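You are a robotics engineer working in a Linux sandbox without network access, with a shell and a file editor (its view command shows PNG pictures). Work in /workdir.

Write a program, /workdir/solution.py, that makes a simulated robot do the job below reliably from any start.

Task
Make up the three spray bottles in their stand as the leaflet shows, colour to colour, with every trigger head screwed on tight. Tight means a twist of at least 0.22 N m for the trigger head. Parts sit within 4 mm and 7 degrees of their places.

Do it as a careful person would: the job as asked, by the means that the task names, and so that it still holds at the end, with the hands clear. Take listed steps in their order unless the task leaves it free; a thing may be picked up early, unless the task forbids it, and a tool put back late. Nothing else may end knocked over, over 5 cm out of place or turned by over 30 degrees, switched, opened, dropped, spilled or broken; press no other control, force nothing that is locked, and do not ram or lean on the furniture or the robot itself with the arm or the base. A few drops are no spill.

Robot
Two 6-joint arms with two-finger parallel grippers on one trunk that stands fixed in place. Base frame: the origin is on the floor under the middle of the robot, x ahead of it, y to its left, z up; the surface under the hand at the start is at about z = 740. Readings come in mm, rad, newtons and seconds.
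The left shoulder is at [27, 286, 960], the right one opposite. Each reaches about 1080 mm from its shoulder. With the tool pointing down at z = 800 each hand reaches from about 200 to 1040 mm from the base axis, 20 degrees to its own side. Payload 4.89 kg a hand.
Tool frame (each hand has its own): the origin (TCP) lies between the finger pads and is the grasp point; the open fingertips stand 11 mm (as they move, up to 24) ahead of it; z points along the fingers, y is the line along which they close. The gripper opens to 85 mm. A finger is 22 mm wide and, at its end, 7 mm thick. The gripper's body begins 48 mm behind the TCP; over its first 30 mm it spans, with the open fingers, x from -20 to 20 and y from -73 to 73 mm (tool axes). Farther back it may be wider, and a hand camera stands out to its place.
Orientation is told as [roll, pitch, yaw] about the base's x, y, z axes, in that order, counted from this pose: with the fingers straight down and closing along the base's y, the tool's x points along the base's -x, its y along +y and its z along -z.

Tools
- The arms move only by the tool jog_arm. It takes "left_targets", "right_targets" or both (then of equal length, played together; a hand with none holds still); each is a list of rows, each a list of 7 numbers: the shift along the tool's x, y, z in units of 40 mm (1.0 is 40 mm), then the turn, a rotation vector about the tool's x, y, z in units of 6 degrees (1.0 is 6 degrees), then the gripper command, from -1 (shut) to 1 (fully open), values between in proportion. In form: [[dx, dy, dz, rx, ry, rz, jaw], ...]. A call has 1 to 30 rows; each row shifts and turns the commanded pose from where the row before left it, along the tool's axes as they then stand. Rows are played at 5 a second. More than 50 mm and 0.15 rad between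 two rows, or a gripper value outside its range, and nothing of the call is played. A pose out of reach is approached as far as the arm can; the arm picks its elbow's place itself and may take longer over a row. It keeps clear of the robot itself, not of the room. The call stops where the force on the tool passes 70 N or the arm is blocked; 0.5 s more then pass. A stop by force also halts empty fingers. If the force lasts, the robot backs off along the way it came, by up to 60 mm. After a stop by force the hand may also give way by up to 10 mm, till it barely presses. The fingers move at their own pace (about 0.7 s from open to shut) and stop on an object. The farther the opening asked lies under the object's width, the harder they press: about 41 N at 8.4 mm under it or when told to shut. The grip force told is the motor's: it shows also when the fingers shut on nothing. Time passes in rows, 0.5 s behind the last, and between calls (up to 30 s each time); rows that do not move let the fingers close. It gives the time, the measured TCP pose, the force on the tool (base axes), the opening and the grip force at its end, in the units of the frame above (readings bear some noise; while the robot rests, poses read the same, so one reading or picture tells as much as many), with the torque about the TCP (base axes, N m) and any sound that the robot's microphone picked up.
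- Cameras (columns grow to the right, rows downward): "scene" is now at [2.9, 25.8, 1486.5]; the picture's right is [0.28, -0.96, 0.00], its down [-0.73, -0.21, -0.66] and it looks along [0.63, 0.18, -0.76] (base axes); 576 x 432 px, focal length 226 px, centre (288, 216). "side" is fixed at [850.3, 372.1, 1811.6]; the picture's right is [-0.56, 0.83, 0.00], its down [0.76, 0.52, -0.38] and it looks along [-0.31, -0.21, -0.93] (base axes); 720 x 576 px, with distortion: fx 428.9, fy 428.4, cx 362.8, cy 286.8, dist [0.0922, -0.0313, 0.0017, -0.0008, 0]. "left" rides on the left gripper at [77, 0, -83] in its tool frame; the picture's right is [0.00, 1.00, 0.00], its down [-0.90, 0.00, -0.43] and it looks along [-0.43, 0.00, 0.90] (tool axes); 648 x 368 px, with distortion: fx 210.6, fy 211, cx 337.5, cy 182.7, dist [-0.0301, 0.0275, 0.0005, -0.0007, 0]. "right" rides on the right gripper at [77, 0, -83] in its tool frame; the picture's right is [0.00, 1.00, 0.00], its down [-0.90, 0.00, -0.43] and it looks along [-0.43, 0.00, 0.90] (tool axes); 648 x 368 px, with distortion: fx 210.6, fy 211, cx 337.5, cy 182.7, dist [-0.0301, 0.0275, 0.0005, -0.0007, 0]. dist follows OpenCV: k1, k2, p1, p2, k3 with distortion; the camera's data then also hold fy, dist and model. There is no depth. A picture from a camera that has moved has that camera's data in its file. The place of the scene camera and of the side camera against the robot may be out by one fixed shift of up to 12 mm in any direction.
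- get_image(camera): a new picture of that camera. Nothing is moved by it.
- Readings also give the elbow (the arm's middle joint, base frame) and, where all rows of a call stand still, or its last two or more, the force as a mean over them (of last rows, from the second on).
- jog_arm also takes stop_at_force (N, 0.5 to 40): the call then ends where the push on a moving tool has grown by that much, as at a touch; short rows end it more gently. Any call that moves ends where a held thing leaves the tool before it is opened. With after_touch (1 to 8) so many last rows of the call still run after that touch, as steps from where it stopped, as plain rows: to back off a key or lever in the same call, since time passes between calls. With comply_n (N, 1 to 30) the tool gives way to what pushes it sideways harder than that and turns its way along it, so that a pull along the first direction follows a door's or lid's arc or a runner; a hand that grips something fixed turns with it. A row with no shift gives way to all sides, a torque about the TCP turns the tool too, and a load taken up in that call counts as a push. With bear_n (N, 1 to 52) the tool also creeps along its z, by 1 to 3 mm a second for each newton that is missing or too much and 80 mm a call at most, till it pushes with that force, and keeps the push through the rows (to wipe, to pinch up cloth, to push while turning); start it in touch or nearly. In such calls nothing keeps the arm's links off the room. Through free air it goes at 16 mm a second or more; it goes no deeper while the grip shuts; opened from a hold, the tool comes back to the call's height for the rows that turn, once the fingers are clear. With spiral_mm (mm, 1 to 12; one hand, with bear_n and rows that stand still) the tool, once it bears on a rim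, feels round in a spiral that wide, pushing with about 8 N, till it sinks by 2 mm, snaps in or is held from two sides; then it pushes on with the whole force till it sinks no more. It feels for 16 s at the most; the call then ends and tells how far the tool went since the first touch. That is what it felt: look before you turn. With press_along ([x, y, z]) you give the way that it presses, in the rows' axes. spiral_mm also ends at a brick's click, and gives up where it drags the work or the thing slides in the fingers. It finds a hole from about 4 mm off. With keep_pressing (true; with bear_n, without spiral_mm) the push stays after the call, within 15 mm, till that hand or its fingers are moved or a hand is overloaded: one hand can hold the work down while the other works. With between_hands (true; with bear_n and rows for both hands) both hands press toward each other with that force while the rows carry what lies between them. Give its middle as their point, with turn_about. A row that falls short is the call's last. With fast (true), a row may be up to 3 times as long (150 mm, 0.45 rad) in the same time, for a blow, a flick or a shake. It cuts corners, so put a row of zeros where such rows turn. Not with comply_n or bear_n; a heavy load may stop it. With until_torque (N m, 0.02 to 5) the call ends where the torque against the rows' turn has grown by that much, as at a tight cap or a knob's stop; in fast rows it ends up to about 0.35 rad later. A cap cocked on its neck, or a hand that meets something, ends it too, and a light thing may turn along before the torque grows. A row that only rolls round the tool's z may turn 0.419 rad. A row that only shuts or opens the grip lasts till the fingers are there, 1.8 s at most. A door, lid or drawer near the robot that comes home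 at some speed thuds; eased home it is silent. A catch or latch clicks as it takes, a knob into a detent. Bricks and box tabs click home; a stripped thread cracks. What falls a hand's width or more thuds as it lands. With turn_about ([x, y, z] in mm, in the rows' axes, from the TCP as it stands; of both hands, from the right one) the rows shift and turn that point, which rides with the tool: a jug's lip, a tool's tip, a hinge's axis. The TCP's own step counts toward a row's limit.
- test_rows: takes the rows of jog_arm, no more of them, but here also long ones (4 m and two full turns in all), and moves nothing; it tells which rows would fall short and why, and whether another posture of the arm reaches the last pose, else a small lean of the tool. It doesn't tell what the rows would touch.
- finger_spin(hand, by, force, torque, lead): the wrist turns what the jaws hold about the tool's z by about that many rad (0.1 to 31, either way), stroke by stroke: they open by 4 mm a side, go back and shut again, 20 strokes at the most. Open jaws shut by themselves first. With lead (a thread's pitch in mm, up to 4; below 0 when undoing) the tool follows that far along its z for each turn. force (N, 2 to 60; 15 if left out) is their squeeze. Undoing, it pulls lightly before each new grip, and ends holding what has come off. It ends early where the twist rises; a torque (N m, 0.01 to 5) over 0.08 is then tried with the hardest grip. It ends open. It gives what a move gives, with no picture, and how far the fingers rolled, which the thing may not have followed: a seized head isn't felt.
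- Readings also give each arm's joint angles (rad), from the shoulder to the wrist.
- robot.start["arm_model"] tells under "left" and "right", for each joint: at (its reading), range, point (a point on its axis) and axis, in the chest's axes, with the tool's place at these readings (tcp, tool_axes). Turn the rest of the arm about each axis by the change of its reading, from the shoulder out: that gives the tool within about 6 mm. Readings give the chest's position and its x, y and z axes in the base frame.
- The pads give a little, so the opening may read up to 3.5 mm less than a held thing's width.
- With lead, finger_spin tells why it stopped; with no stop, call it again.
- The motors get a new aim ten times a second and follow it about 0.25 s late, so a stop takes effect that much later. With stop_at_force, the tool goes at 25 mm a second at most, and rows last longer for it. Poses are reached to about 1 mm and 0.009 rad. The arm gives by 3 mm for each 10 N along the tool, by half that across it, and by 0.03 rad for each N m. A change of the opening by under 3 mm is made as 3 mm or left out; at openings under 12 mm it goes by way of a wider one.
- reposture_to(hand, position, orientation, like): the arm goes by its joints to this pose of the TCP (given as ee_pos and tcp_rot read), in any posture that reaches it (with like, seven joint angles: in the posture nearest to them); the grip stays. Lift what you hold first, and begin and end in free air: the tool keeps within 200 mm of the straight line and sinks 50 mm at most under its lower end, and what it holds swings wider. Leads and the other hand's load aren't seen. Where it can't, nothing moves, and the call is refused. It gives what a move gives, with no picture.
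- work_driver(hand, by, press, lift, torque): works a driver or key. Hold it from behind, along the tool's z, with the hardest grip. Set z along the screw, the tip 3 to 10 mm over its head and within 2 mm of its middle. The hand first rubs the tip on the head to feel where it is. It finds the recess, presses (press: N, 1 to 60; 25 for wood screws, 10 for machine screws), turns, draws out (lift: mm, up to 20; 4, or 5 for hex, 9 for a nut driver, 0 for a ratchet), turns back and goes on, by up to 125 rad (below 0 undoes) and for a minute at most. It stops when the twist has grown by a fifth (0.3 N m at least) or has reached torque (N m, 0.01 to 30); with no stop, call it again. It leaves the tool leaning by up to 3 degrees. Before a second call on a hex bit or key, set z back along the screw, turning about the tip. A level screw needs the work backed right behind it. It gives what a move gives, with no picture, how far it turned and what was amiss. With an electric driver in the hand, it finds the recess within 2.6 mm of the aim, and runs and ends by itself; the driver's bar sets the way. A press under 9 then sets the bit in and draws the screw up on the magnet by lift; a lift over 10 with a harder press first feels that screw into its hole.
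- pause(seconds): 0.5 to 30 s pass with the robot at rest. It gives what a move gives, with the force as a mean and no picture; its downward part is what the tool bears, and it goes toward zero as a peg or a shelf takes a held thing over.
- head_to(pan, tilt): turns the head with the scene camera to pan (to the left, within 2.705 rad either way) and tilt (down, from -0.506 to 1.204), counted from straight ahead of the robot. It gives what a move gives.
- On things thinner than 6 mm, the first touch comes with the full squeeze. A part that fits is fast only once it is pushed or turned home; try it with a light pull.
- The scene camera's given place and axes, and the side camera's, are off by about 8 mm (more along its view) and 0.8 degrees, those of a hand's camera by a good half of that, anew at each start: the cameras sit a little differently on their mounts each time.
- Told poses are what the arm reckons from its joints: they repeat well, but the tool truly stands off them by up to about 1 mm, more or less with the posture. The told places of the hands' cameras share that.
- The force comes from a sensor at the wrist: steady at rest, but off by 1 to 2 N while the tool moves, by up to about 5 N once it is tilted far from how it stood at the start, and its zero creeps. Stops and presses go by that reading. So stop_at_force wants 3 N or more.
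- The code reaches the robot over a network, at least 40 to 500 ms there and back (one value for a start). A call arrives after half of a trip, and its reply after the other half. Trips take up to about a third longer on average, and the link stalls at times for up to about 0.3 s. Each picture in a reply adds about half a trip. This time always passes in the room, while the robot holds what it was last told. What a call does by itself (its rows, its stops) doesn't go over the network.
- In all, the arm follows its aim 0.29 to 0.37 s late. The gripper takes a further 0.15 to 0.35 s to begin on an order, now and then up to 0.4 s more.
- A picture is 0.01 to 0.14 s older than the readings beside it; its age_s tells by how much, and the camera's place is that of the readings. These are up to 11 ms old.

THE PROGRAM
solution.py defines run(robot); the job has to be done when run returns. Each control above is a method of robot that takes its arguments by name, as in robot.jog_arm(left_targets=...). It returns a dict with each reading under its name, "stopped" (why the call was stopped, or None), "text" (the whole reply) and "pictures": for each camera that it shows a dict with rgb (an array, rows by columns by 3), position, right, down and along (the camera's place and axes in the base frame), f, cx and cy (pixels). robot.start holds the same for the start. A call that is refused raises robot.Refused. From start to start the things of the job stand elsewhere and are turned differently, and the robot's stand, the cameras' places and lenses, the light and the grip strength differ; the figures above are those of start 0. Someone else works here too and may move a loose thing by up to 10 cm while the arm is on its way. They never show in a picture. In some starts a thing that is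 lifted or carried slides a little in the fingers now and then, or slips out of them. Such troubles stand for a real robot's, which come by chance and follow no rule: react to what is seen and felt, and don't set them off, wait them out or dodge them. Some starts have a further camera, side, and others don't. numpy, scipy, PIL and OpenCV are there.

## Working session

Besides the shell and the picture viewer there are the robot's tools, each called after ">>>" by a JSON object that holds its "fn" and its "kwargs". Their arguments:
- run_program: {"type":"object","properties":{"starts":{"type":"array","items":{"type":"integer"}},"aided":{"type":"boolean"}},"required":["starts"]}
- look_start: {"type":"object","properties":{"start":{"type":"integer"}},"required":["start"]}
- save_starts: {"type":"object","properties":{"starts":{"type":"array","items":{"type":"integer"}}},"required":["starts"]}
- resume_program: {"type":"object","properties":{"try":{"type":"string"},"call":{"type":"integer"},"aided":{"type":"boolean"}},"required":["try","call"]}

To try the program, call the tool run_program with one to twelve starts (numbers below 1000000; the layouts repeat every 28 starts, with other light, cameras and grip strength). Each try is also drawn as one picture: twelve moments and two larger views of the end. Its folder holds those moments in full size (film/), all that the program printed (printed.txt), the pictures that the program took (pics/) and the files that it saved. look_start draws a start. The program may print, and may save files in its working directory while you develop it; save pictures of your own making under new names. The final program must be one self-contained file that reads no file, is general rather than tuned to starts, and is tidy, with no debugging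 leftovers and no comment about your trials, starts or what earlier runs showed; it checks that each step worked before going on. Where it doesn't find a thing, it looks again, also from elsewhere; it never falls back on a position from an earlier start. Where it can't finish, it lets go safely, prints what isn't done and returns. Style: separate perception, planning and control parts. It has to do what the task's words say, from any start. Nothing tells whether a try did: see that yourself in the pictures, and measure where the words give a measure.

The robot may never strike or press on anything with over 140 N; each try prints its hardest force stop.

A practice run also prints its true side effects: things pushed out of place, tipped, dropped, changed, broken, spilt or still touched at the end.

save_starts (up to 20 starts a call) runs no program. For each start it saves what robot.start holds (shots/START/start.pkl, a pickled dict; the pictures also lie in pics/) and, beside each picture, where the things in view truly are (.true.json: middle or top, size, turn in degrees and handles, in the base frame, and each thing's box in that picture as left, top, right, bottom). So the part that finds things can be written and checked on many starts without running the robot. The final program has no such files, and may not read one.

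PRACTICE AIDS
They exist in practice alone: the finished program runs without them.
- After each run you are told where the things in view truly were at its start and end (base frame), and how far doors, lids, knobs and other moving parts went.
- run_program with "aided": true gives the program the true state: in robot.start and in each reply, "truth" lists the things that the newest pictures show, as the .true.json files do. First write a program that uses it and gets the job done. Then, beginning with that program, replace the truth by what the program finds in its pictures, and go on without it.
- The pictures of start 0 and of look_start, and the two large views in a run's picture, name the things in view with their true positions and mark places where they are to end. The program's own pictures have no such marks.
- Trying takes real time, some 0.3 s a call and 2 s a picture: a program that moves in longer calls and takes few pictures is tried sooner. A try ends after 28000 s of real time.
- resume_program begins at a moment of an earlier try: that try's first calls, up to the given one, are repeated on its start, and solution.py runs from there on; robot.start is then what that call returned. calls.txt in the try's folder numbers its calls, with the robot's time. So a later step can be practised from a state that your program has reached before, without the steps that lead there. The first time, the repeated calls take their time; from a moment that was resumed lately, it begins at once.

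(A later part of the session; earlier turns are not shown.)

```bash
cd /workdir/dev; cat p6_job.py
```

```text
# ======================================================================================
# The job
# ======================================================================================

SURVEY = {
    "right": [(470, -330, 1080, 0, 15, 0), (580, -200, 1090, -80, 10, 0), (720, -300, 1070, 0, 5, -10),
              (720, -60, 1070, 20, 0, 0), (560, -120, 1090, 80, 10, 0), (460, -30, 1080, 10, 15, 10),
              (540, -330, 1080, 80, 0, -10)],
    "left": [(470, 720, 1080, 10, 15, 0), (580, 660, 1090, 80, 10, 0), (700, 720, 1080, 0, 5, 10),
             (600, 560, 1080, -80, 10, 10), (740, 470, 1070, 15, 0, 0), (700, 200, 1070, 0, 5, -10),
             (560, 260, 1090, -80, 10, 0), (470, 150, 1080, 0, 15, 0), (540, 380, 1080, 80, 5, -10),
             (470, 440, 1070, 0, 15, 0)]}
DROPS_IN_FROM = {"bottle": 15, "collar": 12, "tube": 10, "head": 7}
PROBING_STEP = {"bottle": 6, "collar": 4, "tube": 7, "head": 3}
THREAD_ANGLE = 740.0
BACK_TURN = 40.0
TIGHTENING_TORQUE = 0.36
POCKET_PLAY = 5.5


class Job:
    """The steps of the leaflet, each checked and, where it went wrong, taken again."""

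    def __init__(self, robot):
        self.arms = {side: Arm(robot, side) for side in PARKING}
        self.scene = Scene()
        self.planner = Planner(self.scene, list(self.arms.values()))
        self.working = None
        self.held = None
        self.pockets = {}
        self.thread_angle = THREAD_ANGLE

    def do(self):
        scene = self.scene
        self.survey()
        self.read_stand()
        for parts in (scene.bottles.values(), scene.collars, scene.tubes, scene.heads.values()):
            self.fit_all(list(parts))

    # ---- getting about

    def use(self, arm):
        """Makes way for this arm: the other one goes to its parking place."""
        if self.working not in (None, arm):
            self.travel(self.working, PARKING[self.working.side])
        self.working = arm

    def travel(self, arm, goal, onward=()):
        """Takes a hand, and what it holds, to a pose; only if it could also go on along the onward poses."""
        self.use(arm)
        spheres = self.held.spheres if self.held else hand_spheres(round(float(arm.opening)))
        path = self.planner.route(arm, arm.pose, goal, spheres, self.held and self.held.part)
        if path is None or not arm.can_follow([*path, *onward]):
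            self.planner.shun(goal)
            raise Blocked("no way there")
        arrived = arm.follow(path)
        self.check_hold()
        if not arrived:
            self.planner.shun(goal)
            arm.rise(25)
            raise Blocked("stopped on the way")

    # ---- looking

    def survey(self):
        """Takes pictures of the whole table with both hands' cameras, from above all that stands on it."""
        for arm in self.arms.values():
            arm.rise(max(1110 - arm.pose[2, 3], 1))
        triplets = []
        for side, stations in SURVEY.items():
            arm, taken = self.arms[side], []
            other, = set(self.arms.values()) - {arm}
            other.follow([PARKING[other.side]])
            for station in stations:
                taken.append(arm.views(tool_pose(station[:3], *station[3:]) @ TRIPLET))
            arm.camera.calibrate([view for triplet in taken for view in triplet[:2]])
            for view in itertools.chain(*taken):
                view.settle()
            triplets += taken
            self.working = arm
        self.scene.take_in(triplets, self.scene.parts)
        self.scene.find_spots([triplet[0] for triplet in triplets])

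    def look(self, point, distance, arm=None, subject=None, toward=UP):
        """Three pictures of a point, from places next to each other."""
        held = self.held
        arms = [held.arm] if held else [arm] if arm else self.planner.arms
        for _ in range(6):
            found = self.planner.viewpoint(point, distance, arms, held.spheres if held else hand_spheres(85), subject, toward)
            if found is None:
                break
            arm, poses = found
            with contextlib.suppress(Blocked):
                self.travel(arm, poses[0], poses[1:])
                if held:
                    return [view.without(held.part.shape, held.grasp) for view in arm.views(poses)]
                arm.set_opening(85)
                return arm.views(poses)
        raise Blocked("no place to look from")

    def find(self, part):
        """Looks for a part that isn't where it was: on the seats near that place, then ever farther from it."""
        scene, near = self.scene, part.last_seen
        with contextlib.suppress(Blocked):
            if self.find_on_seat(part):
                return
        places = sorted(block((330, 560, 790), range(-380, 800, 230), (TABLE,)), key=lambda place: np.linalg.norm(place - near))
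        sights = [(np.r_[near[:2], TABLE], side) for side in ((0, 0, 1), (-1, 1, 2), (-1, -1, 2))]
        for place, toward in sights + [(place, UP) for place in places]:
            with contextlib.suppress(Blocked):
                first = self.look(place, 340, toward=np.array(toward))
                scene.take_in([first], [part], (place[:2] - 300, place[:2] + 300))
                if part.pose is not None:
                    other_side = unit((part.middle - first[0].eye) * (1, 1, 0)) + 3 * UP
                    second = self.look(part.middle, 240, subject=part, toward=other_side)
                    if scene.choose(part, first + second, [part.pose]):
                        return
            part.pose = None
        raise Failure(f"the {part.name} is nowhere to be seen")

    def find_on_seat(self, part):
        """Whether a part has dropped onto a seat near where it was lost; it may sit there, or be perched on it."""
        for seat in self.seats(part):
            targets = self.targets(part, seat)
            if np.linalg.norm((targets[0, :3, 3] - part.last_seen)[:2]) < 70:
                views = self.look(apply(targets[0], part.shape.vertices[-1] * UP), 240)
                if part.kind != "head" and self.scene.sits(part, targets[0], views):
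                    part.pose, part.seat, part.done = targets[0], seat, True
                    return True
                turns = targets if part.kind == "head" else targets[:1]
                for height in (0, 14, 28):
                    if self.scene.choose(part, views, shift(z=height) @ turns, tries=len(turns)):
                        offset = part.pose[:3, 3] - targets[0, :3, 3]
                        if part.kind == "head" and np.linalg.norm(offset[:2]) < 5 and offset[2] < 6:
                            part.seat = seat
                        return True
        return False

    def find_stand(self):
        """Looks where the stand has been moved to, with all that sits in it."""
        stand = self.scene.stand
        for toward in (0, 0, 1), (-1, 1, 2), (-1, -1, 2):
            if self.scene.look_closely(stand, self.look(stand.middle, 400, subject=stand, toward=np.array(toward))):
                return
        raise Trouble("the stand can't be made out")

    def read_stand(self):
        """Looks at the stand's long sides till its front and the colour of each pocket are plain."""
        stand, views = self.scene.stand, []
        if stand.pose is None:
            self.find(stand)
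        for x, side in itertools.product((0, -90, 90), (-1, 1)):
            with contextlib.suppress(Blocked):
                toward = stand.pose[:3, :3] @ (0, side, 1)
                views += self.look(apply(stand.pose, (x, 28 * side, 30)), 280, subject=stand, toward=toward)
            self.scene.choose(stand, views, [stand.pose])
            front, colours, sureness = read_marks(stand.pose, views)
            if sureness > 3:
                break
        stand.pose, self.pockets = front, dict(zip(colours, POCKETS))

    # ---- choosing what to do

    def seats(self, part):
        """What a part can still go on."""
        if part.kind in ("stand", "bottle"):
            return [self.scene.stand] * (part.kind == "bottle")
        taken = [other.seat for other in self.scene.parts if other.kind == part.kind and other is not part]
        return [bottle for bottle in self.scene.bottles.values()
                if bottle not in taken and (part.kind != "head" or bottle.colour == part.colour)]

    def targets(self, part, seat):
        """The poses in which a part sits on its seat. For a head, the first is the handiest to start its thread from."""
        x = self.pockets[part.colour] if part.kind == "bottle" else 0
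        yaws = np.arange(0, 360, {"bottle": 180, "head": 15}.get(part.kind, 30))
        if part.kind == "head":
            yaws = yaw_of(inverse(seat.pose) @ self.scene.stand.pose) + self.thread_angle - BACK_TURN - 10 - yaws
        return np.array([seat.pose @ shift(x, 0, SEAT_HEIGHTS[part.kind]) @ turn(z=yaw) for yaw in yaws])

    def plan(self, part, seat):
        return self.planner.next_move(part, part.pose, seat, part.pose[None] if part.seat else self.targets(part, seat))

    def choose_work(self, parts):
        """The part to fit next and its seat, such that the other parts get seats that suit them too."""
        pairs = [(part, seat) for part in parts for seat in self.seats(part)]
        if parts[0].kind in ("bottle", "head"):
            return min(pairs, key=lambda pair: (not pair[0].seat, pair[0].troubles // 2, tilt_of(pair[0].pose) // 30))
        moves = [self.plan(*pair) for pair in pairs]
        costs = np.reshape([move.cost + 3 * (move.arm is not self.working) if move else 1e3 for move in moves], (len(parts), -1))
        rows, columns = linear_sum_assignment(costs)
        first = np.argmin(costs[rows, columns] + [1e3 * (part.troubles // 2) for part in parts])
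        return pairs[rows[first] * costs.shape[1] + columns[first]]

    def fit_all(self, parts):
        """Puts each of three parts of a kind on its seat."""
        part = None
        for _ in range(22):
            for lost in parts:
                if lost.pose is None:
                    self.find(lost)
            left = [part for part in parts if not part.done]
            if not left:
                return
            if part not in left:
                part, seat = self.choose_work(left)
            try:
                self.advance(part, seat)
            except Trouble as trouble:
                print(f"{part.name}: {trouble}; trying again")
                self.let_go()
                part.troubles += 1
                if part.troubles > 6:
                    break
                part = None
        raise Failure(f"the {parts[0].kind}s could not all be fitted")

    def advance(self, part, seat):
        """Looks at a part closely, and takes it one step on: toward its seat, onto it, or down its thread."""
        move = self.plan(part, seat)
        point = (part.pose @ move.grasp)[:3, 3] if move else part.middle
        for _ in range(2):
            views, before = self.look(point, 200, move and move.arm, part), part.middle
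            if not self.scene.look_closely(part, views):
                part.lose(before)
                raise Trouble("it isn't where it was")
            point = part.middle
            if np.linalg.norm(point - before) < 25:
                break
        move = self.plan(part, seat)
        if move is None:
            self.planner.shun(views[0].tool)
            raise Trouble("no room to take it")
        self.take(move, views)
        if part.seat:
            self.screw_on(move)
        else:
            self.lift(move)
            self.put(move)
            self.release(move)
            if move.seat:
                self.check_seat(move)

    # ---- taking and putting

    def take(self, move, views):
        """Grips a part, after making sure on the way down that it hasn't been moved."""
        arm, part = move.arm, move.part
        grasping = part.pose @ move.grasp
        self.travel(arm, grasping @ shift(z=-STAND_OFF), [grasping, shift(*move.lift[-1]) @ grasping])
        arm.set_opening(move.grip.opening)
        try:
            for back in (32, 0):
                view = arm.view()
                if not self.scene.still_there(part, view, views):
                    raise Trouble("it has been moved")
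                views, grasping = [*views, view], part.pose @ move.grasp
                arm.follow([grasping @ shift(z=(inverse(grasping) @ arm.pose)[2, 3])])
                if arm.feel_to(grasping @ shift(z=-back)) > 4:
                    self.planner.shun(grasping)
                    raise Trouble("the hand met something")
            if arm.stopped:
                arm.follow([arm.pose @ shift(z=-1.5)])
            if not self.scene.still_there(part, arm.view(), views):
                raise Trouble("it isn't between the fingers")
            arm.set_opening(move.grip.squeeze)
            if not arm.holds(move.grip):
                self.planner.shun(grasping)
                raise Trouble("the grip failed")
        except Trouble:
            arm.set_opening(move.grip.opening)
            arm.follow([grasping @ shift(z=-STAND_OFF)])
            raise
        self.held, move.origin = move, part.pose

    def lift(self, move):
        arm, start = move.arm, move.arm.pose
        lifted = arm.follow([shift(*step) @ start for step in move.lift], stop_at_force=20)
        self.check_hold()
        if not lifted:
            self.planner.shun(start)
            raise Trouble("it is caught on something")
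        move.part.turned = 0.0

    def check_hold(self):
        move = self.held
        if move and not move.arm.holds(move.grip):
            self.held = None
            move.part.lose(apply(move.arm.pose @ inverse(move.grasp), move.part.shape.middle))
            move.arm.set_opening(move.grip.opening)
            move.arm.rise(30)
            raise Trouble("it slipped out of the fingers")

    def aim(self, move):
        """Brings the held part over its target, going by what the camera shows of both."""
        arm, part, seat = move.arm, move.part, move.seat
        for _ in range(3):
            hover = shift(z=move.hover) @ move.target @ move.grasp
            self.travel(arm, self.planner.peek(move, hover) if seat else hover, [hover, move.target @ move.grasp])
            views = arm.views([arm.pose, hover] if seat else [hover])
            self.check_hold()
            squash = min((arm.opening + 0.2) / move.grip.width, 1) if part.kind == "bottle" else 1
            move.grasp = held_grasp(part, move.grasp, views, squash)
            if not seat:
                break
            on_seat = inverse(seat.pose) @ move.target
            sighted = self.scene.sight_seat(seat, [view.without(part.shape, move.grasp) for view in views])
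            if not sighted:
                self.find_stand()
            move.target = seat.pose @ on_seat
            if sighted:
                break
        else:
            raise Trouble("its seat isn't where it was")
        arrived = arm.follow([shift(z=move.hover) @ move.target @ move.grasp], stop_at_force=10)
        self.check_hold()
        if not arrived:
            raise Trouble("it can't be brought over its place")

    def put(self, move):
        """Lowers the held part till it rests on its target; where it meets a rim, it is tried all round that place."""
        arm, kind = move.arm, move.part.kind
        slack = DROPS_IN_FROM[kind] if move.seat else 11
        for ring in (0, 1, 1.75) if move.seat else (0, 0):
            self.aim(move)
            resting_tool = move.target @ move.grasp
            offsets = [apply(turn(z=angle + 40 * ring), (ring * PROBING_STEP[kind], 0, 0)) for angle in range(0, 360, 60)]
            for x, y, _ in [np.zeros(3)] + offsets * (ring > 0):
                if x or y:
                    arm.follow([shift(x, y, move.hover) @ resting_tool])
                arm.feel_to(shift(x, y, -3) @ resting_tool)
                self.check_hold()
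                if arm.pose[2, 3] < resting_tool[2, 3] + slack:
                    return
                arm.rise(resting_tool[2, 3] + move.hover - arm.pose[2, 3])
        raise Trouble("it doesn't go in")

    def release(self, move):
        """Opens the fingers and draws the hand back."""
        arm, part = move.arm, move.part
        part.pose, self.held = arm.pose @ inverse(move.grasp), None
        arm.set_opening(move.grip.opening)
        arm.follow([arm.pose @ shift(z=-STAND_OFF)])

    def check_seat(self, move):
        """Makes sure that a part has stayed on its seat."""
        part, scene = move.part, self.scene
        part.pose, top = move.target, apply(move.target, part.shape.vertices[-1] * UP)
        if not (scene.sits(part, move.target, [move.arm.view()]) or scene.sits(part, move.target, self.look(top, 220))):
            part.lose(top)
            raise Trouble("it isn't plainly on its seat")
        part.seat, part.done = move.seat, part.kind != "head"

    def let_go(self):
        """Puts a part that is still in the hand back where it came from, or else gently down where it is."""
        move = self.held
        if move and not move.part.seat:
            move.target, move.seat = move.origin, None
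            try:
                self.put(move)
            except Trouble:
                if self.held:
                    underside = apply(move.arm.pose @ inverse(move.grasp), move.part.shape.vertices)[:, 2].min()
                    move.arm.feel_to(shift(z=TABLE - underside) @ move.arm.pose, 4)
        if self.held:
            self.release(move)

    # ---- screwing

    def twist(self, move, angle, step, pull=0.0, **options):
        """Turns the held head about its neck and along its thread; below zero is on."""
        arm, head = move.arm, move.part
        yaw, turned = yaw_of(head.pose), head.turned

        def pose(by):
            sunk = np.clip([turned, turned - by], 0, self.thread_angle + 30) * THREAD_PITCH / 360
            return shift(z=sunk[0] - sunk[1]) @ head.pose @ turn(z=by)

        angles = np.linspace(0, angle, int(np.ceil(abs(angle) / step)) + 1)[1:]
        arm.jog([shift(z=pull) @ pose(by) @ move.grasp for by in angles], **options)
        by = angle / 2 + wrap(yaw_of(arm.pose @ inverse(move.grasp)) - yaw - angle / 2)
        head.pose, head.turned = pose(by), max(turned - by, 0)
        self.check_hold()
        return by

    def regrip(self, move, sense):
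        """Lets go of a head on its neck, turns the hand back by half a turn and takes the head again."""
        arm, head = move.arm, move.part
        arm.set_opening(move.grip.opening)
        self.held = None
        arm.follow([shift(z=48) @ head.pose @ turn(z=-sense * angle) @ move.grasp for angle in (0, 90, 180)])
        move.grasp = turn(z=180) @ move.grasp
        if arm.feel_to(head.pose @ move.grasp) > 3:
            arm.rise(STAND_OFF)
            raise Trouble("the hand met something")
        arm.set_opening(move.grip.squeeze)
        self.held = move

    def start_thread(self, move):
        """Turns a head back out of its thread, and sets it on where its nozzle will end at the front."""
        head = move.part
        start = yaw_of(self.scene.stand.pose) + self.thread_angle
        left = head.turned + BACK_TURN
        left += (start - yaw_of(head.pose) - left) % 360
        while left > 1.5:
            room = self.planner.twist_room(move.arm, 1) - 3
            stroke = left if left < min(room, 200) else min(room, 200, left - BACK_TURN)
            if stroke < 5 and left > room:
                self.regrip(move, 1)
                continue
            if head.turned > self.thread_angle - 30:
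                stroke = min(stroke, 30)
            by = self.twist(move, stroke, 2 if stroke <= 30 else 8, pull=2.5 * (head.turned < stroke), until_torque=0.8)
            if move.arm.stopped:
                raise Trouble("it doesn't turn back")
            left -= by
        head.turned = 0.0
        move.arm.feel_to(shift(z=-2) @ head.pose @ move.grasp, 4)
        move.grasp = shift(z=move.arm.pose[2, 3] - (head.pose @ move.grasp)[2, 3]) @ move.grasp

    def tighten(self, move):
        """Runs a head down its thread, then turns it by small steps till the torque at rest is enough."""
        arm, head, running = move.arm, move.part, True
        while head.turned < self.thread_angle + 200:
            room, ahead = self.planner.twist_room(arm, -1) - 3, self.thread_angle - 25 - head.turned
            if room < 8:
                self.regrip(move, -1)
            elif running and ahead > 5:
                self.twist(move, -min(room, ahead, 230), 8, until_torque=0.15)
                running = not arm.stopped
            elif arm.twisting < TIGHTENING_TORQUE:
                self.twist(move, -2.5 if arm.twisting < 0.1 else -1, 2.5)
            else:
                return
        head.turned = 0.0
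        raise Trouble("its thread doesn't bite")

    def screw_on(self, move):
        """Screws a head on tight, turns its bottle straight in the pocket and checks where the nozzle points."""
        head, scene = move.part, self.scene
        self.start_thread(move)
        self.tighten(move)
        turned = head.turned
        self.twist(move, POCKET_PLAY + 2, 1.5)
        head.turned = turned
        self.release(move)
        if turned < THREAD_ANGLE - 120:
            raise Trouble("it has jammed on its thread")
        views = self.look(head.middle, 220, move.arm, head)
        pose = head.pose
        scene.choose(scene.stand, views, [scene.stand.pose])
        if not scene.choose(head, views, [pose]):
            raise Trouble("it can't be made out on its neck")
        off = yaw_of(inverse(scene.stand.pose) @ head.pose)
        self.thread_angle -= off
        head.rounds += 1
        head.done = abs(off) < 5 or head.rounds > 2

    # ---- ending

    def finish(self):
        """Lets go of what is held, takes the hands away and tells what isn't done."""
        with contextlib.suppress(Trouble):
            self.let_go()
            self.use(None)
        left = [part.name for part in self.scene.parts[1:] if not part.done]
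        print("Not done: " + ", ".join(left) if left else "All three bottles are made up.")


def run(robot):
    job = Job(robot)
    try:
        job.do()
    except (Failure, Trouble, robot.Refused) as problem:
        print("Giving up:", problem)
    job.finish()
```

```bash
cd /workdir/dev; cat p2_shapes.py p4_planning.py
```

```text
# ======================================================================================
# Shapes of the parts and of the gripper, as sets of convex pieces
# ======================================================================================

COLOURS = ("red", "blue", "green")


def outline(half_x, half_y, corner, z):
    """Points round a rectangle with round corners."""
    angles = (np.arange(32) + 0.5) * np.pi / 16
    flat = np.c_[np.cos(angles), np.sin(angles)]
    return np.c_[np.sign(flat) * [half_x - corner, half_y - corner] + corner * flat, np.full(32, z)]


def lathe(*sections):
    """A round piece from (radius, height) pairs."""
    return np.vstack([outline(radius, radius, radius, z) for radius, z in sections])


def block(xs, ys, zs):
    return np.array(list(itertools.product(xs, ys, zs)), float)


def slab(half_width, *profile):
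    """A flat piece from the (y, z) points of its side."""
    return np.array([(x, y, z) for x in (-half_width, half_width) for y, z in profile], float)


class Shape:
    """A rigid thing: convex pieces, each with a colour. Its front looks along its -y.

    A piece without a colour isn't looked for; a "hidden" one only covers what lies behind it.
    """

    def __init__(self, *pieces):
        self.colours = np.array([colour for colour, _ in pieces])
        self.pieces = [points for _, points in pieces]
        self.vertices = np.vstack(self.pieces)
        self.starts = np.cumsum([0] + [len(points) for points in self.pieces])
        self.middles = np.array([points.mean(0) for points in self.pieces])
        self.middle = (self.vertices.min(0) + self.vertices.max(0)) / 2
        self.radius = np.linalg.norm(self.vertices - self.middle, axis=1).max()

    def planes(self):
        return [np.unique(ConvexHull(points).equations.round(5), axis=0) for points in self.pieces]

    def distances(self, points):
        """How far each point lies outside each piece; below zero inside."""
        return np.stack([(points @ planes[:, :3].T + planes[:, 3]).max(1) for planes in self.planes], 1)

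    def lattice(self, step, border=0.0):
        low, high = self.vertices.min(0) - border, self.vertices.max(0) + border
        axes = [np.linspace(a, b, int((b - a) / step) + 2) for a, b in zip(low, high)]
        return np.stack(np.meshgrid(*axes), -1).reshape(-1, 3)

    @functools.cache
    def skin(self, step):
        """Points on the surface, about a step apart."""
        found = []
        for points in self.pieces:
            for a, b, c in points[ConvexHull(points).simplices]:
                count = int(max(np.linalg.norm([a - b, b - c, c - a], axis=1)) / step * 2) + 1
                u, v = np.triu_indices(count + 1)
                found.append(a + np.outer(u, b - a) / count + np.outer(count - v, c - a) / count)
        found = thinned(np.vstack(found), step)
        return found[self.distances(found).min(1) > -0.5]


def thinned(points, step):
    """One of the points from each cube of this size."""
    return points[np.unique(np.round(points[:, :3] / step), axis=0, return_index=True)[1]]


def bottle_shape(colour):
    body = [outline(28.6, 16.5, 12.5, 0), outline(32.4, 20.9, 12.8, 3.2), outline(32.4, 20.9, 12.8, 93.6),
            outline(28.8, 17.8, 12.2, 108), outline(24.2, 17, 15.3, 118), lathe((16, 128))]
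    return Shape((colour, np.vstack(body)), (colour, lathe((16, 128), (13.4, 138))),
                 (colour, lathe((17.4, 138.3), (17.4, 141.3))), (colour, lathe((13.4, 141.3), (13.4, 172))))


def head_shape(colour):
    core = slab(12.3, (-48.7, 66.7), (18.4, 66.7), (32.8, 48.9), (27.9, 40.1), (-16.9, 40.1), (-48.7, 47.4))
    faces = slab(13.8, (-47.2, 65.2), (17.7, 65.2), (31, 48.8), (27, 41.6), (-16.7, 41.6), (-47.2, 48.6))
    trigger = slab(6, (-42, 46), (-32, 43.5), (-38.7, 25.8), (-55.3, 6.6), (-57.5, 8), (-49.7, 27))
    return Shape((colour, np.vstack([core, faces])), ("white", lathe((17.5, 0), (17.5, 22), (11, 29))),
                 ("white", lathe((11, 29), (11, 40))), ("white", block((-7, 7), (-63.6, -48.7), (49.4, 64.7))),
                 ("white", trigger))


def collar_shape():
    rims = lathe((22, -5.8), (20.5, 5.8), (16, -5.8), (14.5, 5.8))[::2].reshape(4, 16, 3)
    return Shape(*[("yellow", np.vstack(rims[:, [i - 1, i]])) for i in range(16)])


def stand_shape():
    long, short = (slab(length, (inner, 13), (inner + 4.4, 13), (inner + 4.4, 45.4), (inner, 42.5))
                   for length, inner in ((38.2, 23.3), (27.5, 34.0)))
    walls = [apply(shift(x) @ turn(z=yaw), wall) for x in POCKETS
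             for wall, yaw in ((long, 0), (short, 90), (long, 180), (short, 270))]
    return Shape(("", block((-165, 165), (-45, 45), (0, 13))), *[("black", wall) for wall in walls])


POCKETS = (-115.0, 0.0, 115.0)
SEAT_HEIGHTS = {"bottle": 13.0, "collar": 146.0, "tube": 13.3, "head": 159.7}
THREAD_PITCH = 3.0
STAND = stand_shape()
COLLAR = collar_shape()
BOTTLES = {colour: bottle_shape(colour) for colour in COLOURS}
HEADS = {colour: head_shape(colour) for colour in COLOURS}
TUBE = Shape(("white", lathe((2.8, 0), (2.8, 143))), ("white", lathe((2.8, 143), (9.5, 151), (9.5, 159.5))),
             ("white", lathe((13, 159.5), (13, 161.3))), ("white", lathe((4.8, 161.3), (4.8, 174))))
TUBE_TOP = Shape(*[("white", piece) for piece in TUBE.pieces[2:]])
COLLAR_ON_NECK = Shape(*zip(COLLAR.colours, COLLAR.pieces), ("hidden", lathe((13.4, -5), (13.4, 26))))


@functools.cache
def gripper_shape(opening):
    """The fingers, their links and the palm, in the tool's frame."""
    half, tip = opening / 2, fingertip(opening)
    pad = block((-11, 11), (half, half + 7), (tip - 37, tip))
    back = slab(7.5, (half + 7, tip - 2), (half + 13, tip - 6), (half + 14, tip - 45), (half + 2, tip - 45))
    knuckle = slab(13, (half + 1, tip - 38), (half + 15, tip - 36), (half + 31, tip - 46), (half + 31, tip - 54),
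                   (half + 1, tip - 50))
    inner = slab(19.5, (half + 1, tip - 42), (half + 10, tip - 38), (half + 14, tip - 48), (19, -88), (7, -82))
    outer = slab(13, (half + 31, tip - 46), (half + 20, tip - 46), (30, -92), (72, -84))
    sides = [piece * (1, side, 1) for piece in (pad, back, knuckle, inner, outer) for side in (1, -1)]
    return Shape(*[("black", piece) for piece in sides + [block((-26, 26), (-30, 30), (-95, -72))]])


# ======================================================================================
# Planning
# ======================================================================================

class Kinematics:
    """Closed-form kinematics of one arm, elbow up and with the wrist as at the start."""

    def __init__(self, model, chest):
        joints = [0, 1, 3, 4, 5, 6]
        points = np.array(model["point"])[joints] + chest
        axes = np.array(model["axis"])[joints]
        normal = axes[1]
        self.base = points[0]
        self.limits = np.array(model["range"])[joints] + [0.06, -0.06]
        self.limits[2, 0] = 0.22
        self.limits[4] = 0.3, np.pi - 0.3
        self.upper, self.fore = (np.linalg.norm(np.cross(points[i + 1] - points[i], normal)) for i in (1, 2))
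        self.wrist = np.linalg.norm(np.cross(points[4] - points[5], axes[5]))
        self.hand = abs((points[4] - chest - model["tcp"]) @ axes[5])
        self.offset = (points[4] - self.base) @ normal

    def solve(self, poses):
        """Joint angles for tool poses, and how far (rad) they stay inside their limits."""
        along, across = poses[..., :3, 2], poses[..., :3, 1]
        centre = poses[..., :3, 3] - self.hand * along - self.base
        reach = np.sqrt(np.maximum(centre[..., 0] ** 2 + centre[..., 1] ** 2 - self.offset ** 2, 1.0))
        pan = np.arctan2(centre[..., 1], centre[..., 0]) - np.arctan2(self.offset, reach)
        out, normal = self.plane(pan)
        link = unit(np.cross(along, normal))
        link_out, link_up = (link * out).sum(-1), link[..., 2]
        far, high = reach - self.wrist * link_out, centre[..., 2] - self.wrist * link_up
        cosine = (far ** 2 + high ** 2 - self.upper ** 2 - self.fore ** 2) / (2 * self.upper * self.fore)
        elbow = np.arccos(np.clip(cosine, -1, 1))
        lift = np.arctan2(far, high) - np.arctan2(self.fore * np.sin(elbow), self.upper + self.fore * cosine)
        bend = lift + elbow - np.arctan2(-link_up, link_out)
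        swing = np.arccos(np.clip((normal * along).sum(-1), -1, 1))
        level = np.cross(link, along)
        roll = np.arctan2((across * link).sum(-1), (across * level).sum(-1))
        joints = np.stack([pan, lift, elbow, bend, swing, roll], -1)
        slack = np.minimum(joints - self.limits[:, 0], self.limits[:, 1] - joints).min(-1)
        return joints, np.where(reach > 1.0, slack, -1.0)

    @staticmethod
    def plane(pan):
        zero = np.zeros_like(pan)
        return np.stack([np.cos(pan), np.sin(pan), zero], -1), np.stack([-np.sin(pan), np.cos(pan), zero], -1)

    def forward(self, joints):
        """Tool poses for joint angles, and the elbow and wrist points on the way there."""
        pan, lift, elbow, bend, swing, roll = np.moveaxis(joints, -1, 0)
        out, normal = self.plane(pan)

        def ray(angle):
            return np.sin(angle)[..., None] * out + np.cos(angle)[..., None] * UP

        knee = self.base + self.upper * ray(lift)
        first = knee + self.fore * ray(lift + elbow)
        second = first + self.offset * normal
        link = ray(lift + elbow - bend + np.pi / 2)
        third = second + self.wrist * link
        along = np.cos(swing)[..., None] * normal + np.sin(swing)[..., None] * np.cross(normal, link)
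        across = np.cos(roll)[..., None] * np.cross(link, along) + np.sin(roll)[..., None] * link
        poses = np.zeros(pan.shape + (4, 4))
        poses[..., :3, :] = np.stack([np.cross(across, along), across, along, third + self.hand * along], -1)
        poses[..., 3, 3] = 1
        return poses, np.stack([knee, first, second, third], -2)

    def chain(self, pose):
        """The corners of the arm, from the shoulder to the tool, when the tool has this pose."""
        elbow, first, second, third = self.forward(self.solve(pose)[0])[1]
        aside = second - first
        return [self.base, self.base + aside, elbow + aside, elbow, first, second, third, pose[:3, 3]]


@functools.cache
def hand_spheres(opening):
    """Spheres that cover the hand, in the tool's frame: x, y, z, radius, and the room that each should have."""
    half, tip = opening / 2, fingertip(opening)
    finger = [(x, half + 3.5, tip - back, 3.7, 7) for x in (-7.5, 0, 7.5) for back in (3.6, 12, 24)]
    finger += [(x, half + 8.5, tip - back, 5.5, 7) for x in (-2.5, 2.5) for back in (9, 19, 30)]
    finger += [(-9, half + 10, tip - 45, 11, 10), (9, half + 10, tip - 45, 11, 10), (0, half + 22, tip - 48, 13, 10),
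               (0, half / 2 + 40, tip / 2 - 66, 16, 12), (0, 54, -86, 19, 15), (0, 12, -90, 30, 15)]
    body = [(0, 0, z, 44, 20) for z in (-120, -155, -190, -225)]
    body += [(84, 0, -97, 30, 20), (50, 0, -110, 22, 20)] + [(-42, y, z, 16, 12) for y in (-8, 8) for z in (-92, -110)]
    return np.vstack([finger, np.array(finger) * (1, -1, 1, 1, 1), body])


def segment_distances(points, start, end):
    run = end - start
    share = np.clip(((points - start) * run).sum(-1, keepdims=True) / (run ** 2).sum(-1, keepdims=True), 0, 1)
    return np.linalg.norm(points - start - share * run, axis=-1)


class Grip:
    """A way to pinch a part across its z axis, with the tool's poses in the part's frame that do it.

    The tool leans from the axis toward each azimuth, with the pads' lowest corner at the given height.
    From below it is the other way up, and the height is that of the highest corner.
    """

    def __init__(self, height, width, opening, squeeze, azimuths, leans, cost=0.0, deepest=-9, from_below=False):
        self.width, self.opening, self.squeeze = width, opening, squeeze
        poses = []
        for azimuth, lean in itertools.product(azimuths, leans):
            side = -1 if lean < 0 else 1
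            corner = max(np.interp(abs(lean), (0, 15, 30, 45, 60, 90), (11, 5, 3, 0, -3, -9)), deepest)
            poses.append(shift(z=height) @ turn(x=180 * from_below) @ turn(z=azimuth) @ shift(side * corner)
                         @ turn(y=180 + lean) @ shift(side * 11, 0, -fingertip(width)))
        self.poses = np.array(poses)
        self.leans = np.round([180 - tilt_of(pose) for pose in poses])
        self.costs = cost + self.leans / 40


ALL_ROUND = range(0, 360, 15)
STEEP = (0, 15, -15, 30, -30)
FLAT = (45, -45, 60, -60, 75, -75)
SIDEWAYS = (62, -62, 73, -73, 85, -85, 103, -103)
GRIPS = {
    "bottle": [Grip(143, 26.5, 48, 12, ALL_ROUND, STEEP + FLAT),
               Grip(143, 26.5, 36, 12, ALL_ROUND, STEEP + FLAT, cost=2),
               *[Grip(height, width, width + 19, width - 6, azimuths, FLAT[2:], cost=6, from_below=height < 50)
                 for height in (75, 35) for width, azimuths in ((43, (0, 180)), (65, (90, 270)))]],
    "collar": [Grip(-2.8, 43, 58, 33, ALL_ROUND, STEEP + (60,)),
               Grip(-2.8, 43, 51, 33, ALL_ROUND, STEEP + (60,), cost=2)],
    "tube": [Grip(163.8, 10, 20, 4, ALL_ROUND, STEEP),
             Grip(163, 10, 20, 4, ALL_ROUND, FLAT[:4], cost=3, deepest=1)],
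    "head": [Grip(34.5, 28, 50, 14, (90, 270), STEEP),
             Grip(34.5, 28, 39, 14, (90, 270), STEEP, cost=2),
             Grip(2.5, 34, 45, 24, (0, 180), SIDEWAYS),
             Grip(2.5, 34, 41, 24, (0, 180), SIDEWAYS, cost=2),
             Grip(2.5, 34, 42, 24, (-15, 15, 165, 195), SIDEWAYS, cost=2)]}
SEATING_LEAN = {"bottle": 30, "collar": 30, "tube": 60, "head": 105}
LIFTS = {"bottle": 35, "collar": 30, "tube": 55, "head": 40}
HOVERS = {"bottle": 47, "collar": 44, "tube": 172, "head": 40}
STAND_OFF = 80
PARKING = {"left": tool_pose((380, 760, 1150)), "right": tool_pose((380, -700, 1150))}
TRIPLET = np.array([shift(), shift(0, 35, 0), shift(30, 17, 14)])


@dataclasses.dataclass
class Move:
    """How an arm takes a part and where it puts it: on its seat, or on the table if the seat is None."""
    arm: object
    part: Part
    grip: Grip
    grasp: np.ndarray
    lift: np.ndarray
    target: np.ndarray
    seat: Part
    cost: float
    origin: np.ndarray = None

    @property
    def spheres(self):
        """Spheres that cover the hand and the part in it."""
        points = apply(inverse(self.grasp), self.part.shape.skin(12))
        return np.vstack([hand_spheres(self.grip.width), np.c_[points, np.zeros(len(points)), np.full(len(points), 12)]])

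    @property
    def hover(self):
        return (HOVERS if self.seat else LIFTS)[self.part.kind]


class Space:
    """The free space over the table. Whatever isn't a part is taken to be solid down to the table.

    While one arm works, the other one is taken to be parked.
    """

    def __init__(self, scene, arms):
        self.scene, self.clutter, self.columns = scene, None, None
        self.parked = {arm: other.kinematics.chain(PARKING[other.side]) for arm, other in itertools.permutations(arms)}

    def obstacles(self, without):
        scene = self.scene
        if scene.clutter is not self.clutter:
            self.clutter = scene.clutter
            tops = self.clutter[np.argsort(-self.clutter[:, 2]), :3]
            tops = tops[np.unique(np.round(tops[:, :2] / 3), axis=0, return_index=True)[1]]
            columns = np.vstack([tops[tops[:, 2] - depth > TABLE] - depth * UP for depth in range(0, 300, 7)])
            self.columns = cKDTree(columns[scene.apart(columns, 5)], balanced_tree=False)
        skins = [apply(part.pose, part.shape.skin(4)) for part in scene.parts if part is not without and part.pose is not None]
        return [self.columns, cKDTree(np.vstack(skins), balanced_tree=False)]

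    @staticmethod
    def distances(obstacles, points, farthest):
        return np.minimum.reduce([tree.query(points, distance_upper_bound=farthest)[0] for tree in obstacles])

    def room(self, obstacles, arm, joints, spheres):
        """For each posture and each sphere of hand, load and wrist: its room (mm), and what it should have."""
        poses, links = arm.kinematics.forward(joints)
        elbow, first, second, third = np.moveaxis(links, 1, 0)
        wrist = np.stack([third, second, first, (first + second) / 2, 0.8 * first + 0.2 * elbow, 0.6 * first + 0.4 * elbow], 1)
        centres = np.concatenate([np.einsum("nij,kj->nki", poses[:, :3, :3], spheres[:, :3]) + poses[:, None, :3, 3], wrist], 1)
        radii, wanted = np.r_[spheres[:, 3], 65, 65, 65, 55, 55, 55], np.r_[spheres[:, 4], [25] * 6]
        room = np.empty(centres.shape[:2])
        for small, farthest in (radii < 20, 52), (radii >= 20, 100):
            room[:, small] = self.distances(obstacles, centres[:, small], farthest) - radii[small]
        over_table = centres[..., 2] - TABLE - radii
        room = np.minimum(room, np.where(radii > 15, over_table, 5 * (over_table - 1)))
        base, aside, parked = arm.kinematics.base, second - first, self.parked[arm]
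        hand = np.flatnonzero((spheres[:, 3] > 15) & (spheres[:, 2] > -160))
        bulky = np.flatnonzero(radii[:len(spheres) + 2] > 15)
        capsules = [(elbow, first, 44, hand), (base + aside, elbow + aside, 58, bulky), (base, base + aside, 66, bulky),
                    (base, base * (1, 1, 0), 85, bulky), (UP, 1500 * UP, 110, bulky)]
        capsules += [(start, end, 80, np.flatnonzero(radii > 25)) for start, end in zip(parked, parked[1:])]
        for start, end, radius, which in capsules:
            reach = segment_distances(centres[:, which], start[..., None, :], end[..., None, :])
            room[:, which] = np.minimum(room[:, which], reach - radius - np.minimum(radii[which], 50))
        return np.minimum(room, 30), wanted


class Planner:
    """Chooses grasps, places, viewpoints and routes that keep clear of what the scene holds."""

    def __init__(self, scene, arms):
        self.scene, self.arms, self.space = scene, arms, Space(scene, arms)
        self.shunned = []

    def shun(self, pose):
        """Makes poses like one that didn't work out dearer."""
        self.shunned.append(pose)

    def price(self, obstacles, arm, stations, spheres):
        """What it costs to pass each list of tool poses: nothing with room to spare, infinity if it can't be done."""
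        joints, slack = arm.kinematics.solve(stations)
        slack = np.where(np.ptp(joints[..., 5], axis=1) < 2, slack.min(1), -1)
        costs = np.full(len(stations), np.inf)
        low = stations[..., 2, 3] - 200 * stations[..., 2, 2] < TABLE + 45
        able = np.flatnonzero((slack > 0) & ~low.any(1))
        if len(able):
            room, wanted = self.space.room(obstacles, arm, joints[able].reshape(-1, 6), spheres)
            room = room.reshape(len(able), stations.shape[1], -1).min(1)
            crowding = (np.maximum(1 - room / wanted, 0) ** 2).sum(1) + 8 * np.maximum(1 - room.min(1) / 2, 0) ** 2
            costs[able] = np.where(room.min(1) > -2, crowding + 3 * np.maximum(1 - slack[able] / 0.3, 0) ** 2, np.inf)
        for pose in self.shunned:
            near = np.linalg.norm(stations[..., :3, 3] - pose[:3, 3], axis=-1) < 25
            costs += 6 * (near & ((stations[..., :3, :3] * pose[:3, :3]).sum((-1, -2)) > 2.85)).any(1)
        return costs

    def price_handling(self, obstacles, arm, grip, tools, rises):
        """The cost of the open hand's way to each of these tool poses, and of the shut hand's way up."""
        ways = np.array([shift(z=-back) for back in (0, 10, 25, 50, STAND_OFF)])
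        costs = self.price(obstacles, arm, tools[:, None] @ ways, hand_spheres(grip.opening))
        able = np.isfinite(costs)
        steps = np.vstack([np.linspace(a, b, 3) for a, b in zip([np.zeros(3), *rises], rises)])
        raised = np.array([shift(*step) for step in steps]) @ tools[able, None]
        costs[able] += self.price(obstacles, arm, raised, hand_spheres(grip.width)) / 2
        return costs

    def way_out(self, obstacles, part, pose):
        """The shifts that bring a part clear: straight up, or first along its axis from under something."""
        rise, along = LIFTS[part.kind] * UP, pose[:3, 2] * (1, 1, 0)
        ways = [[rise]] + [[6 * UP, 6 * UP + far * along, rise + far * along] for far in (-50, 50, -100, 100)]
        skin = apply(pose, part.shape.skin(6))
        skin = skin[skin[:, 2] > pose[2, 3] + 45] if part.kind == "tube" and tilt_of(pose) < 20 else skin

        def crowding(way):
            steps = np.vstack([np.linspace(a, b, 5)[1:] for a, b in zip([np.zeros(3), *way], way)])
            return (self.space.distances(obstacles, skin + steps[:, None], 4) < 3).sum() + 25 * len(way)

        return np.array(min(ways, key=crowding))

    def moves(self, part, pose, targets, seat):
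        """Ways to bring a part from this pose to each of the targets, the cheapest first."""
        obstacles = self.space.obstacles(part)
        lift, hover = self.way_out(obstacles, part, pose), (HOVERS if seat else LIFTS)[part.kind]
        steepest = 0 if part.seat else SEATING_LEAN[part.kind] if seat else 180
        best = {}
        for arm, grip in itertools.product(self.arms, GRIPS[part.kind]):
            usable = np.flatnonzero(grip.leans <= steepest)
            if not len(usable):
                continue
            picks = grip.costs[usable] + self.price_handling(obstacles, arm, grip, pose @ grip.poses[usable], lift)
            order = np.argsort(picks)
            pairs = [(index, target) for index in order[np.isfinite(picks[order])] for target in range(len(targets))]
            if not pairs or picks.min() > 3 + min((move.cost for move in best.values()), default=np.inf):
                continue
            index, target = np.array(pairs).T
            tools = targets[target] @ grip.poses[usable[index]]
            joints, slack = arm.kinematics.solve(tools)
            travel = np.abs(joints - arm.kinematics.solve(pose @ grip.poses[usable[index]])[0]).sum(1) / 8
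            realigning = 0.04 * target * (part.kind == "head" and seat is not None)
            hopeful = np.where((slack > 0) & (tools[:, 2, 2] < 0.3), picks[index] + travel + realigning, np.inf)
            tried = np.argsort(hopeful)[:min(np.isfinite(hopeful).sum(), 600)]
            if len(tried):
                costs = hopeful[tried] + self.price_handling(obstacles, arm, grip, tools[tried], [hover * UP])
                for cost, k in zip(costs, tried):
                    place = tuple(apply(targets[target[k]], part.shape.middle).round(-1))
                    if cost < (best[place].cost if place in best else np.inf):
                        best[place] = Move(arm, part, grip, grip.poses[usable[index[k]]], lift, targets[target[k]], seat, cost)
        return sorted(best.values(), key=lambda move: move.cost)

    def places(self, part, pose, tilt):
        """Poses on bare spots of the table in which a part has room, with this tilt."""
        rests = np.array(resting(part.shape, tilt, range(0, 360, 20), height=0))
        obstacles = self.space.obstacles(part)
        spots = self.scene.spots[self.scene.spots[:, 2] > (42 if part.kind == "bottle" else 32)]
        room = self.space.distances(obstacles, np.c_[spots[:, :2], np.full(len(spots), TABLE + 40)], 130)
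        merit = np.minimum(room, 130) + np.minimum(spots[:, 2], 60) - np.linalg.norm(spots[:, :2] - pose[:2, 3], axis=1) / 6
        chosen = []
        for spot in spots[np.argsort(-merit), :2]:
            if len(chosen) < 14 and all(np.linalg.norm(spot - other) > 60 for other in chosen):
                chosen.append(spot)
        poses = np.array([shift(*spot) @ rest for spot in chosen for rest in rests]).reshape(-1, 4, 4)
        skin = part.shape.skin(12)
        return poses[[self.space.distances(obstacles, apply(place, skin), 15).min() > 14 for place in poses]]

    def next_move(self, part, pose, seat, targets, stops=2):
        """The first move on a part's way to its seat. A part that lies is first stood up, or pulled into the open."""
        upright = tilt_of(pose) < 30
        options = self.moves(part, pose, targets, seat)[:1] if upright or part.kind in ("tube", "head") else []
        attitude = shift(*-pose[:3, 3]) @ pose
        for left, tilt in enumerate([turn(), attitude][:min(stops, 1 if upright else 2)]):
            if part.kind != "tube" and not part.seat and not any(option.cost < 12 for option in options):
                for move in self.moves(part, pose, self.places(part, pose, tilt), None)[:6]:
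                    onward = self.next_move(part, move.target, seat, targets, left)
                    if onward:
                        options.append(dataclasses.replace(move, cost=move.cost + onward.cost + 2))
                        break
        return min(options, key=lambda move: move.cost, default=None)

    def viewpoint(self, point, distance, arms, spheres, subject=None, toward=UP):
        """An arm and three tool poses from which its camera has a free sight of a point."""
        sight = np.array([-0.30, 0, 0.954])
        poses = np.array([tool_pose(point, yaw, pitch, roll) @ shift(*-((77, 0, -83) + sight * distance * scale))
                          for yaw in range(0, 360, 30) for pitch in (-30, -15, 0, 15, 30) for roll in (-25, 0, 25)
                          for scale in (1, 1.4)])
        lines = np.einsum("nij,j->ni", poses[:, :3, :3], -sight)
        rays = point + lines[:, None] * np.arange(40, distance, 12)[:, None]
        hidden = np.maximum(1 - self.space.distances(self.space.obstacles(subject), rays, 25).min(1) / 25, 0)
        costs = 10 * hidden ** 2 + 8 * (1 - lines @ unit(toward)) + np.tile((0, 3), len(poses) // 2)
        obstacles, options = self.space.obstacles(None), []
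        for arm in arms:
            travel = np.abs(arm.kinematics.solve(poses)[0] - arm.kinematics.solve(arm.pose)[0]).sum(1) / 6
            total = costs + travel + self.price(obstacles, arm, poses[:, None] @ TRIPLET, spheres + (0, 0, 0, 0, 20))
            options.append((total.min(), arm, poses[total.argmin()] @ TRIPLET))
        cost, arm, triplet = min(options, key=lambda option: option[0])
        return (arm, triplet) if np.isfinite(cost) else None

    @staticmethod
    def twist_room(arm, sense):
        """How many degrees the upright hand can still turn; a sense of -1 is clockwise from above."""
        roll = arm.kinematics.solve(arm.pose)[0][5]
        direction = np.sign(wrap(arm.kinematics.solve(arm.pose @ turn(z=-sense))[0][5] - roll, 2 * np.pi))
        return (arm.kinematics.limits[5, 1] - direction * roll) / DEG

    def peek(self, move, hover):
        """A tool pose near the hovering one from which the camera sees past the held part."""
        poses = np.array([shift(z=rise) @ hover @ shift(x, y) for x, y in ((-30, 50), (-30, -50), (0, 40), (0, -40), (0, 0))
                          for rise in (25, 0)])
        costs = self.price(self.space.obstacles(move.part), move.arm, poses[:, None], move.spheres)
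        return poses[np.argmin(costs + np.arange(len(poses)) // 4)]

    def route(self, arm, start, goal, spheres, carried=None):
        """Tool poses that lead up, over and down to a goal, with the joints turning evenly; None if there is no room."""
        obstacles, kinematics = self.space.obstacles(carried), arm.kinematics
        lowest = min(start[2, 3], goal[2, 3])
        best = np.inf, None
        for height in lowest + np.array([0, 40, 80, 120, 170, 220, 280, 340, 400]):
            keys = [kinematics.solve(start)[0], self.raised(kinematics, start, height),
                    self.raised(kinematics, goal, height), kinematics.solve(goal)[0]]
            joints = np.vstack([np.linspace(a, b, int((np.abs(b - a) / (1, 1, 1, 2, 2, 4)).max() / 0.012) + 2)
                                for a, b in zip(keys, keys[1:])])
            poses = kinematics.forward(joints)[0]
            room = self.space.room(obstacles, arm, joints, spheres)[0]
            way = np.r_[0, np.cumsum(np.linalg.norm(np.diff(poses[:, :3, 3], axis=0), axis=1))][:, None]
            wanted = np.minimum(np.minimum(room[0] + 0.2 * way, room[-1] + 0.2 * (way[-1] - way)), 29)
            lack = np.linalg.norm(np.maximum(wanted - room, 0).max(0) * np.where(room.min(0) < 10, 3, 1))
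            if lack < 0.9 * best[0] and (room > np.minimum(wanted, 4) - 2.5).all():
                best = lack, poses
            if best[0] < 6:
                break
        return None if best[1] is None else self.in_rows(best[1])

    @staticmethod
    def raised(kinematics, pose, height):
        """The joint angles that hold the tool at this height over a pose, drawn in if that is out of reach."""
        inward, rise = unit((kinematics.base - pose[:3, 3]) * (1, 1, 0)), max(height - pose[2, 3], 0)
        poses = np.array([shift(*(share * rise * UP + pull * inward)) @ pose
                          for share in (1, 0.5) for pull in range(0, 2 * int(rise) + 1, 20)] + [pose])
        joints, slack = kinematics.solve(poses)
        alike = np.abs(joints - joints[-1]).max(1) < 2
        return joints[np.argmax(np.r_[(slack > 0)[:-1], True] & alike)]

    @staticmethod
    def in_rows(poses):
        """Fewer poses along the same path, about one row's length apart."""
        steps = [max(np.divide(gap(a, b), (40, 7))) for a, b in zip(poses, poses[1:])]
        lengths = np.r_[0, np.cumsum(steps)]
        stations = np.interp(np.linspace(0, lengths[-1], int(lengths[-1]) + 2)[1:], lengths, np.arange(len(poses)))
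        return [blend(poses[int(k)], poses[min(int(k) + 1, len(poses) - 1)], k % 1) for k in stations]
```

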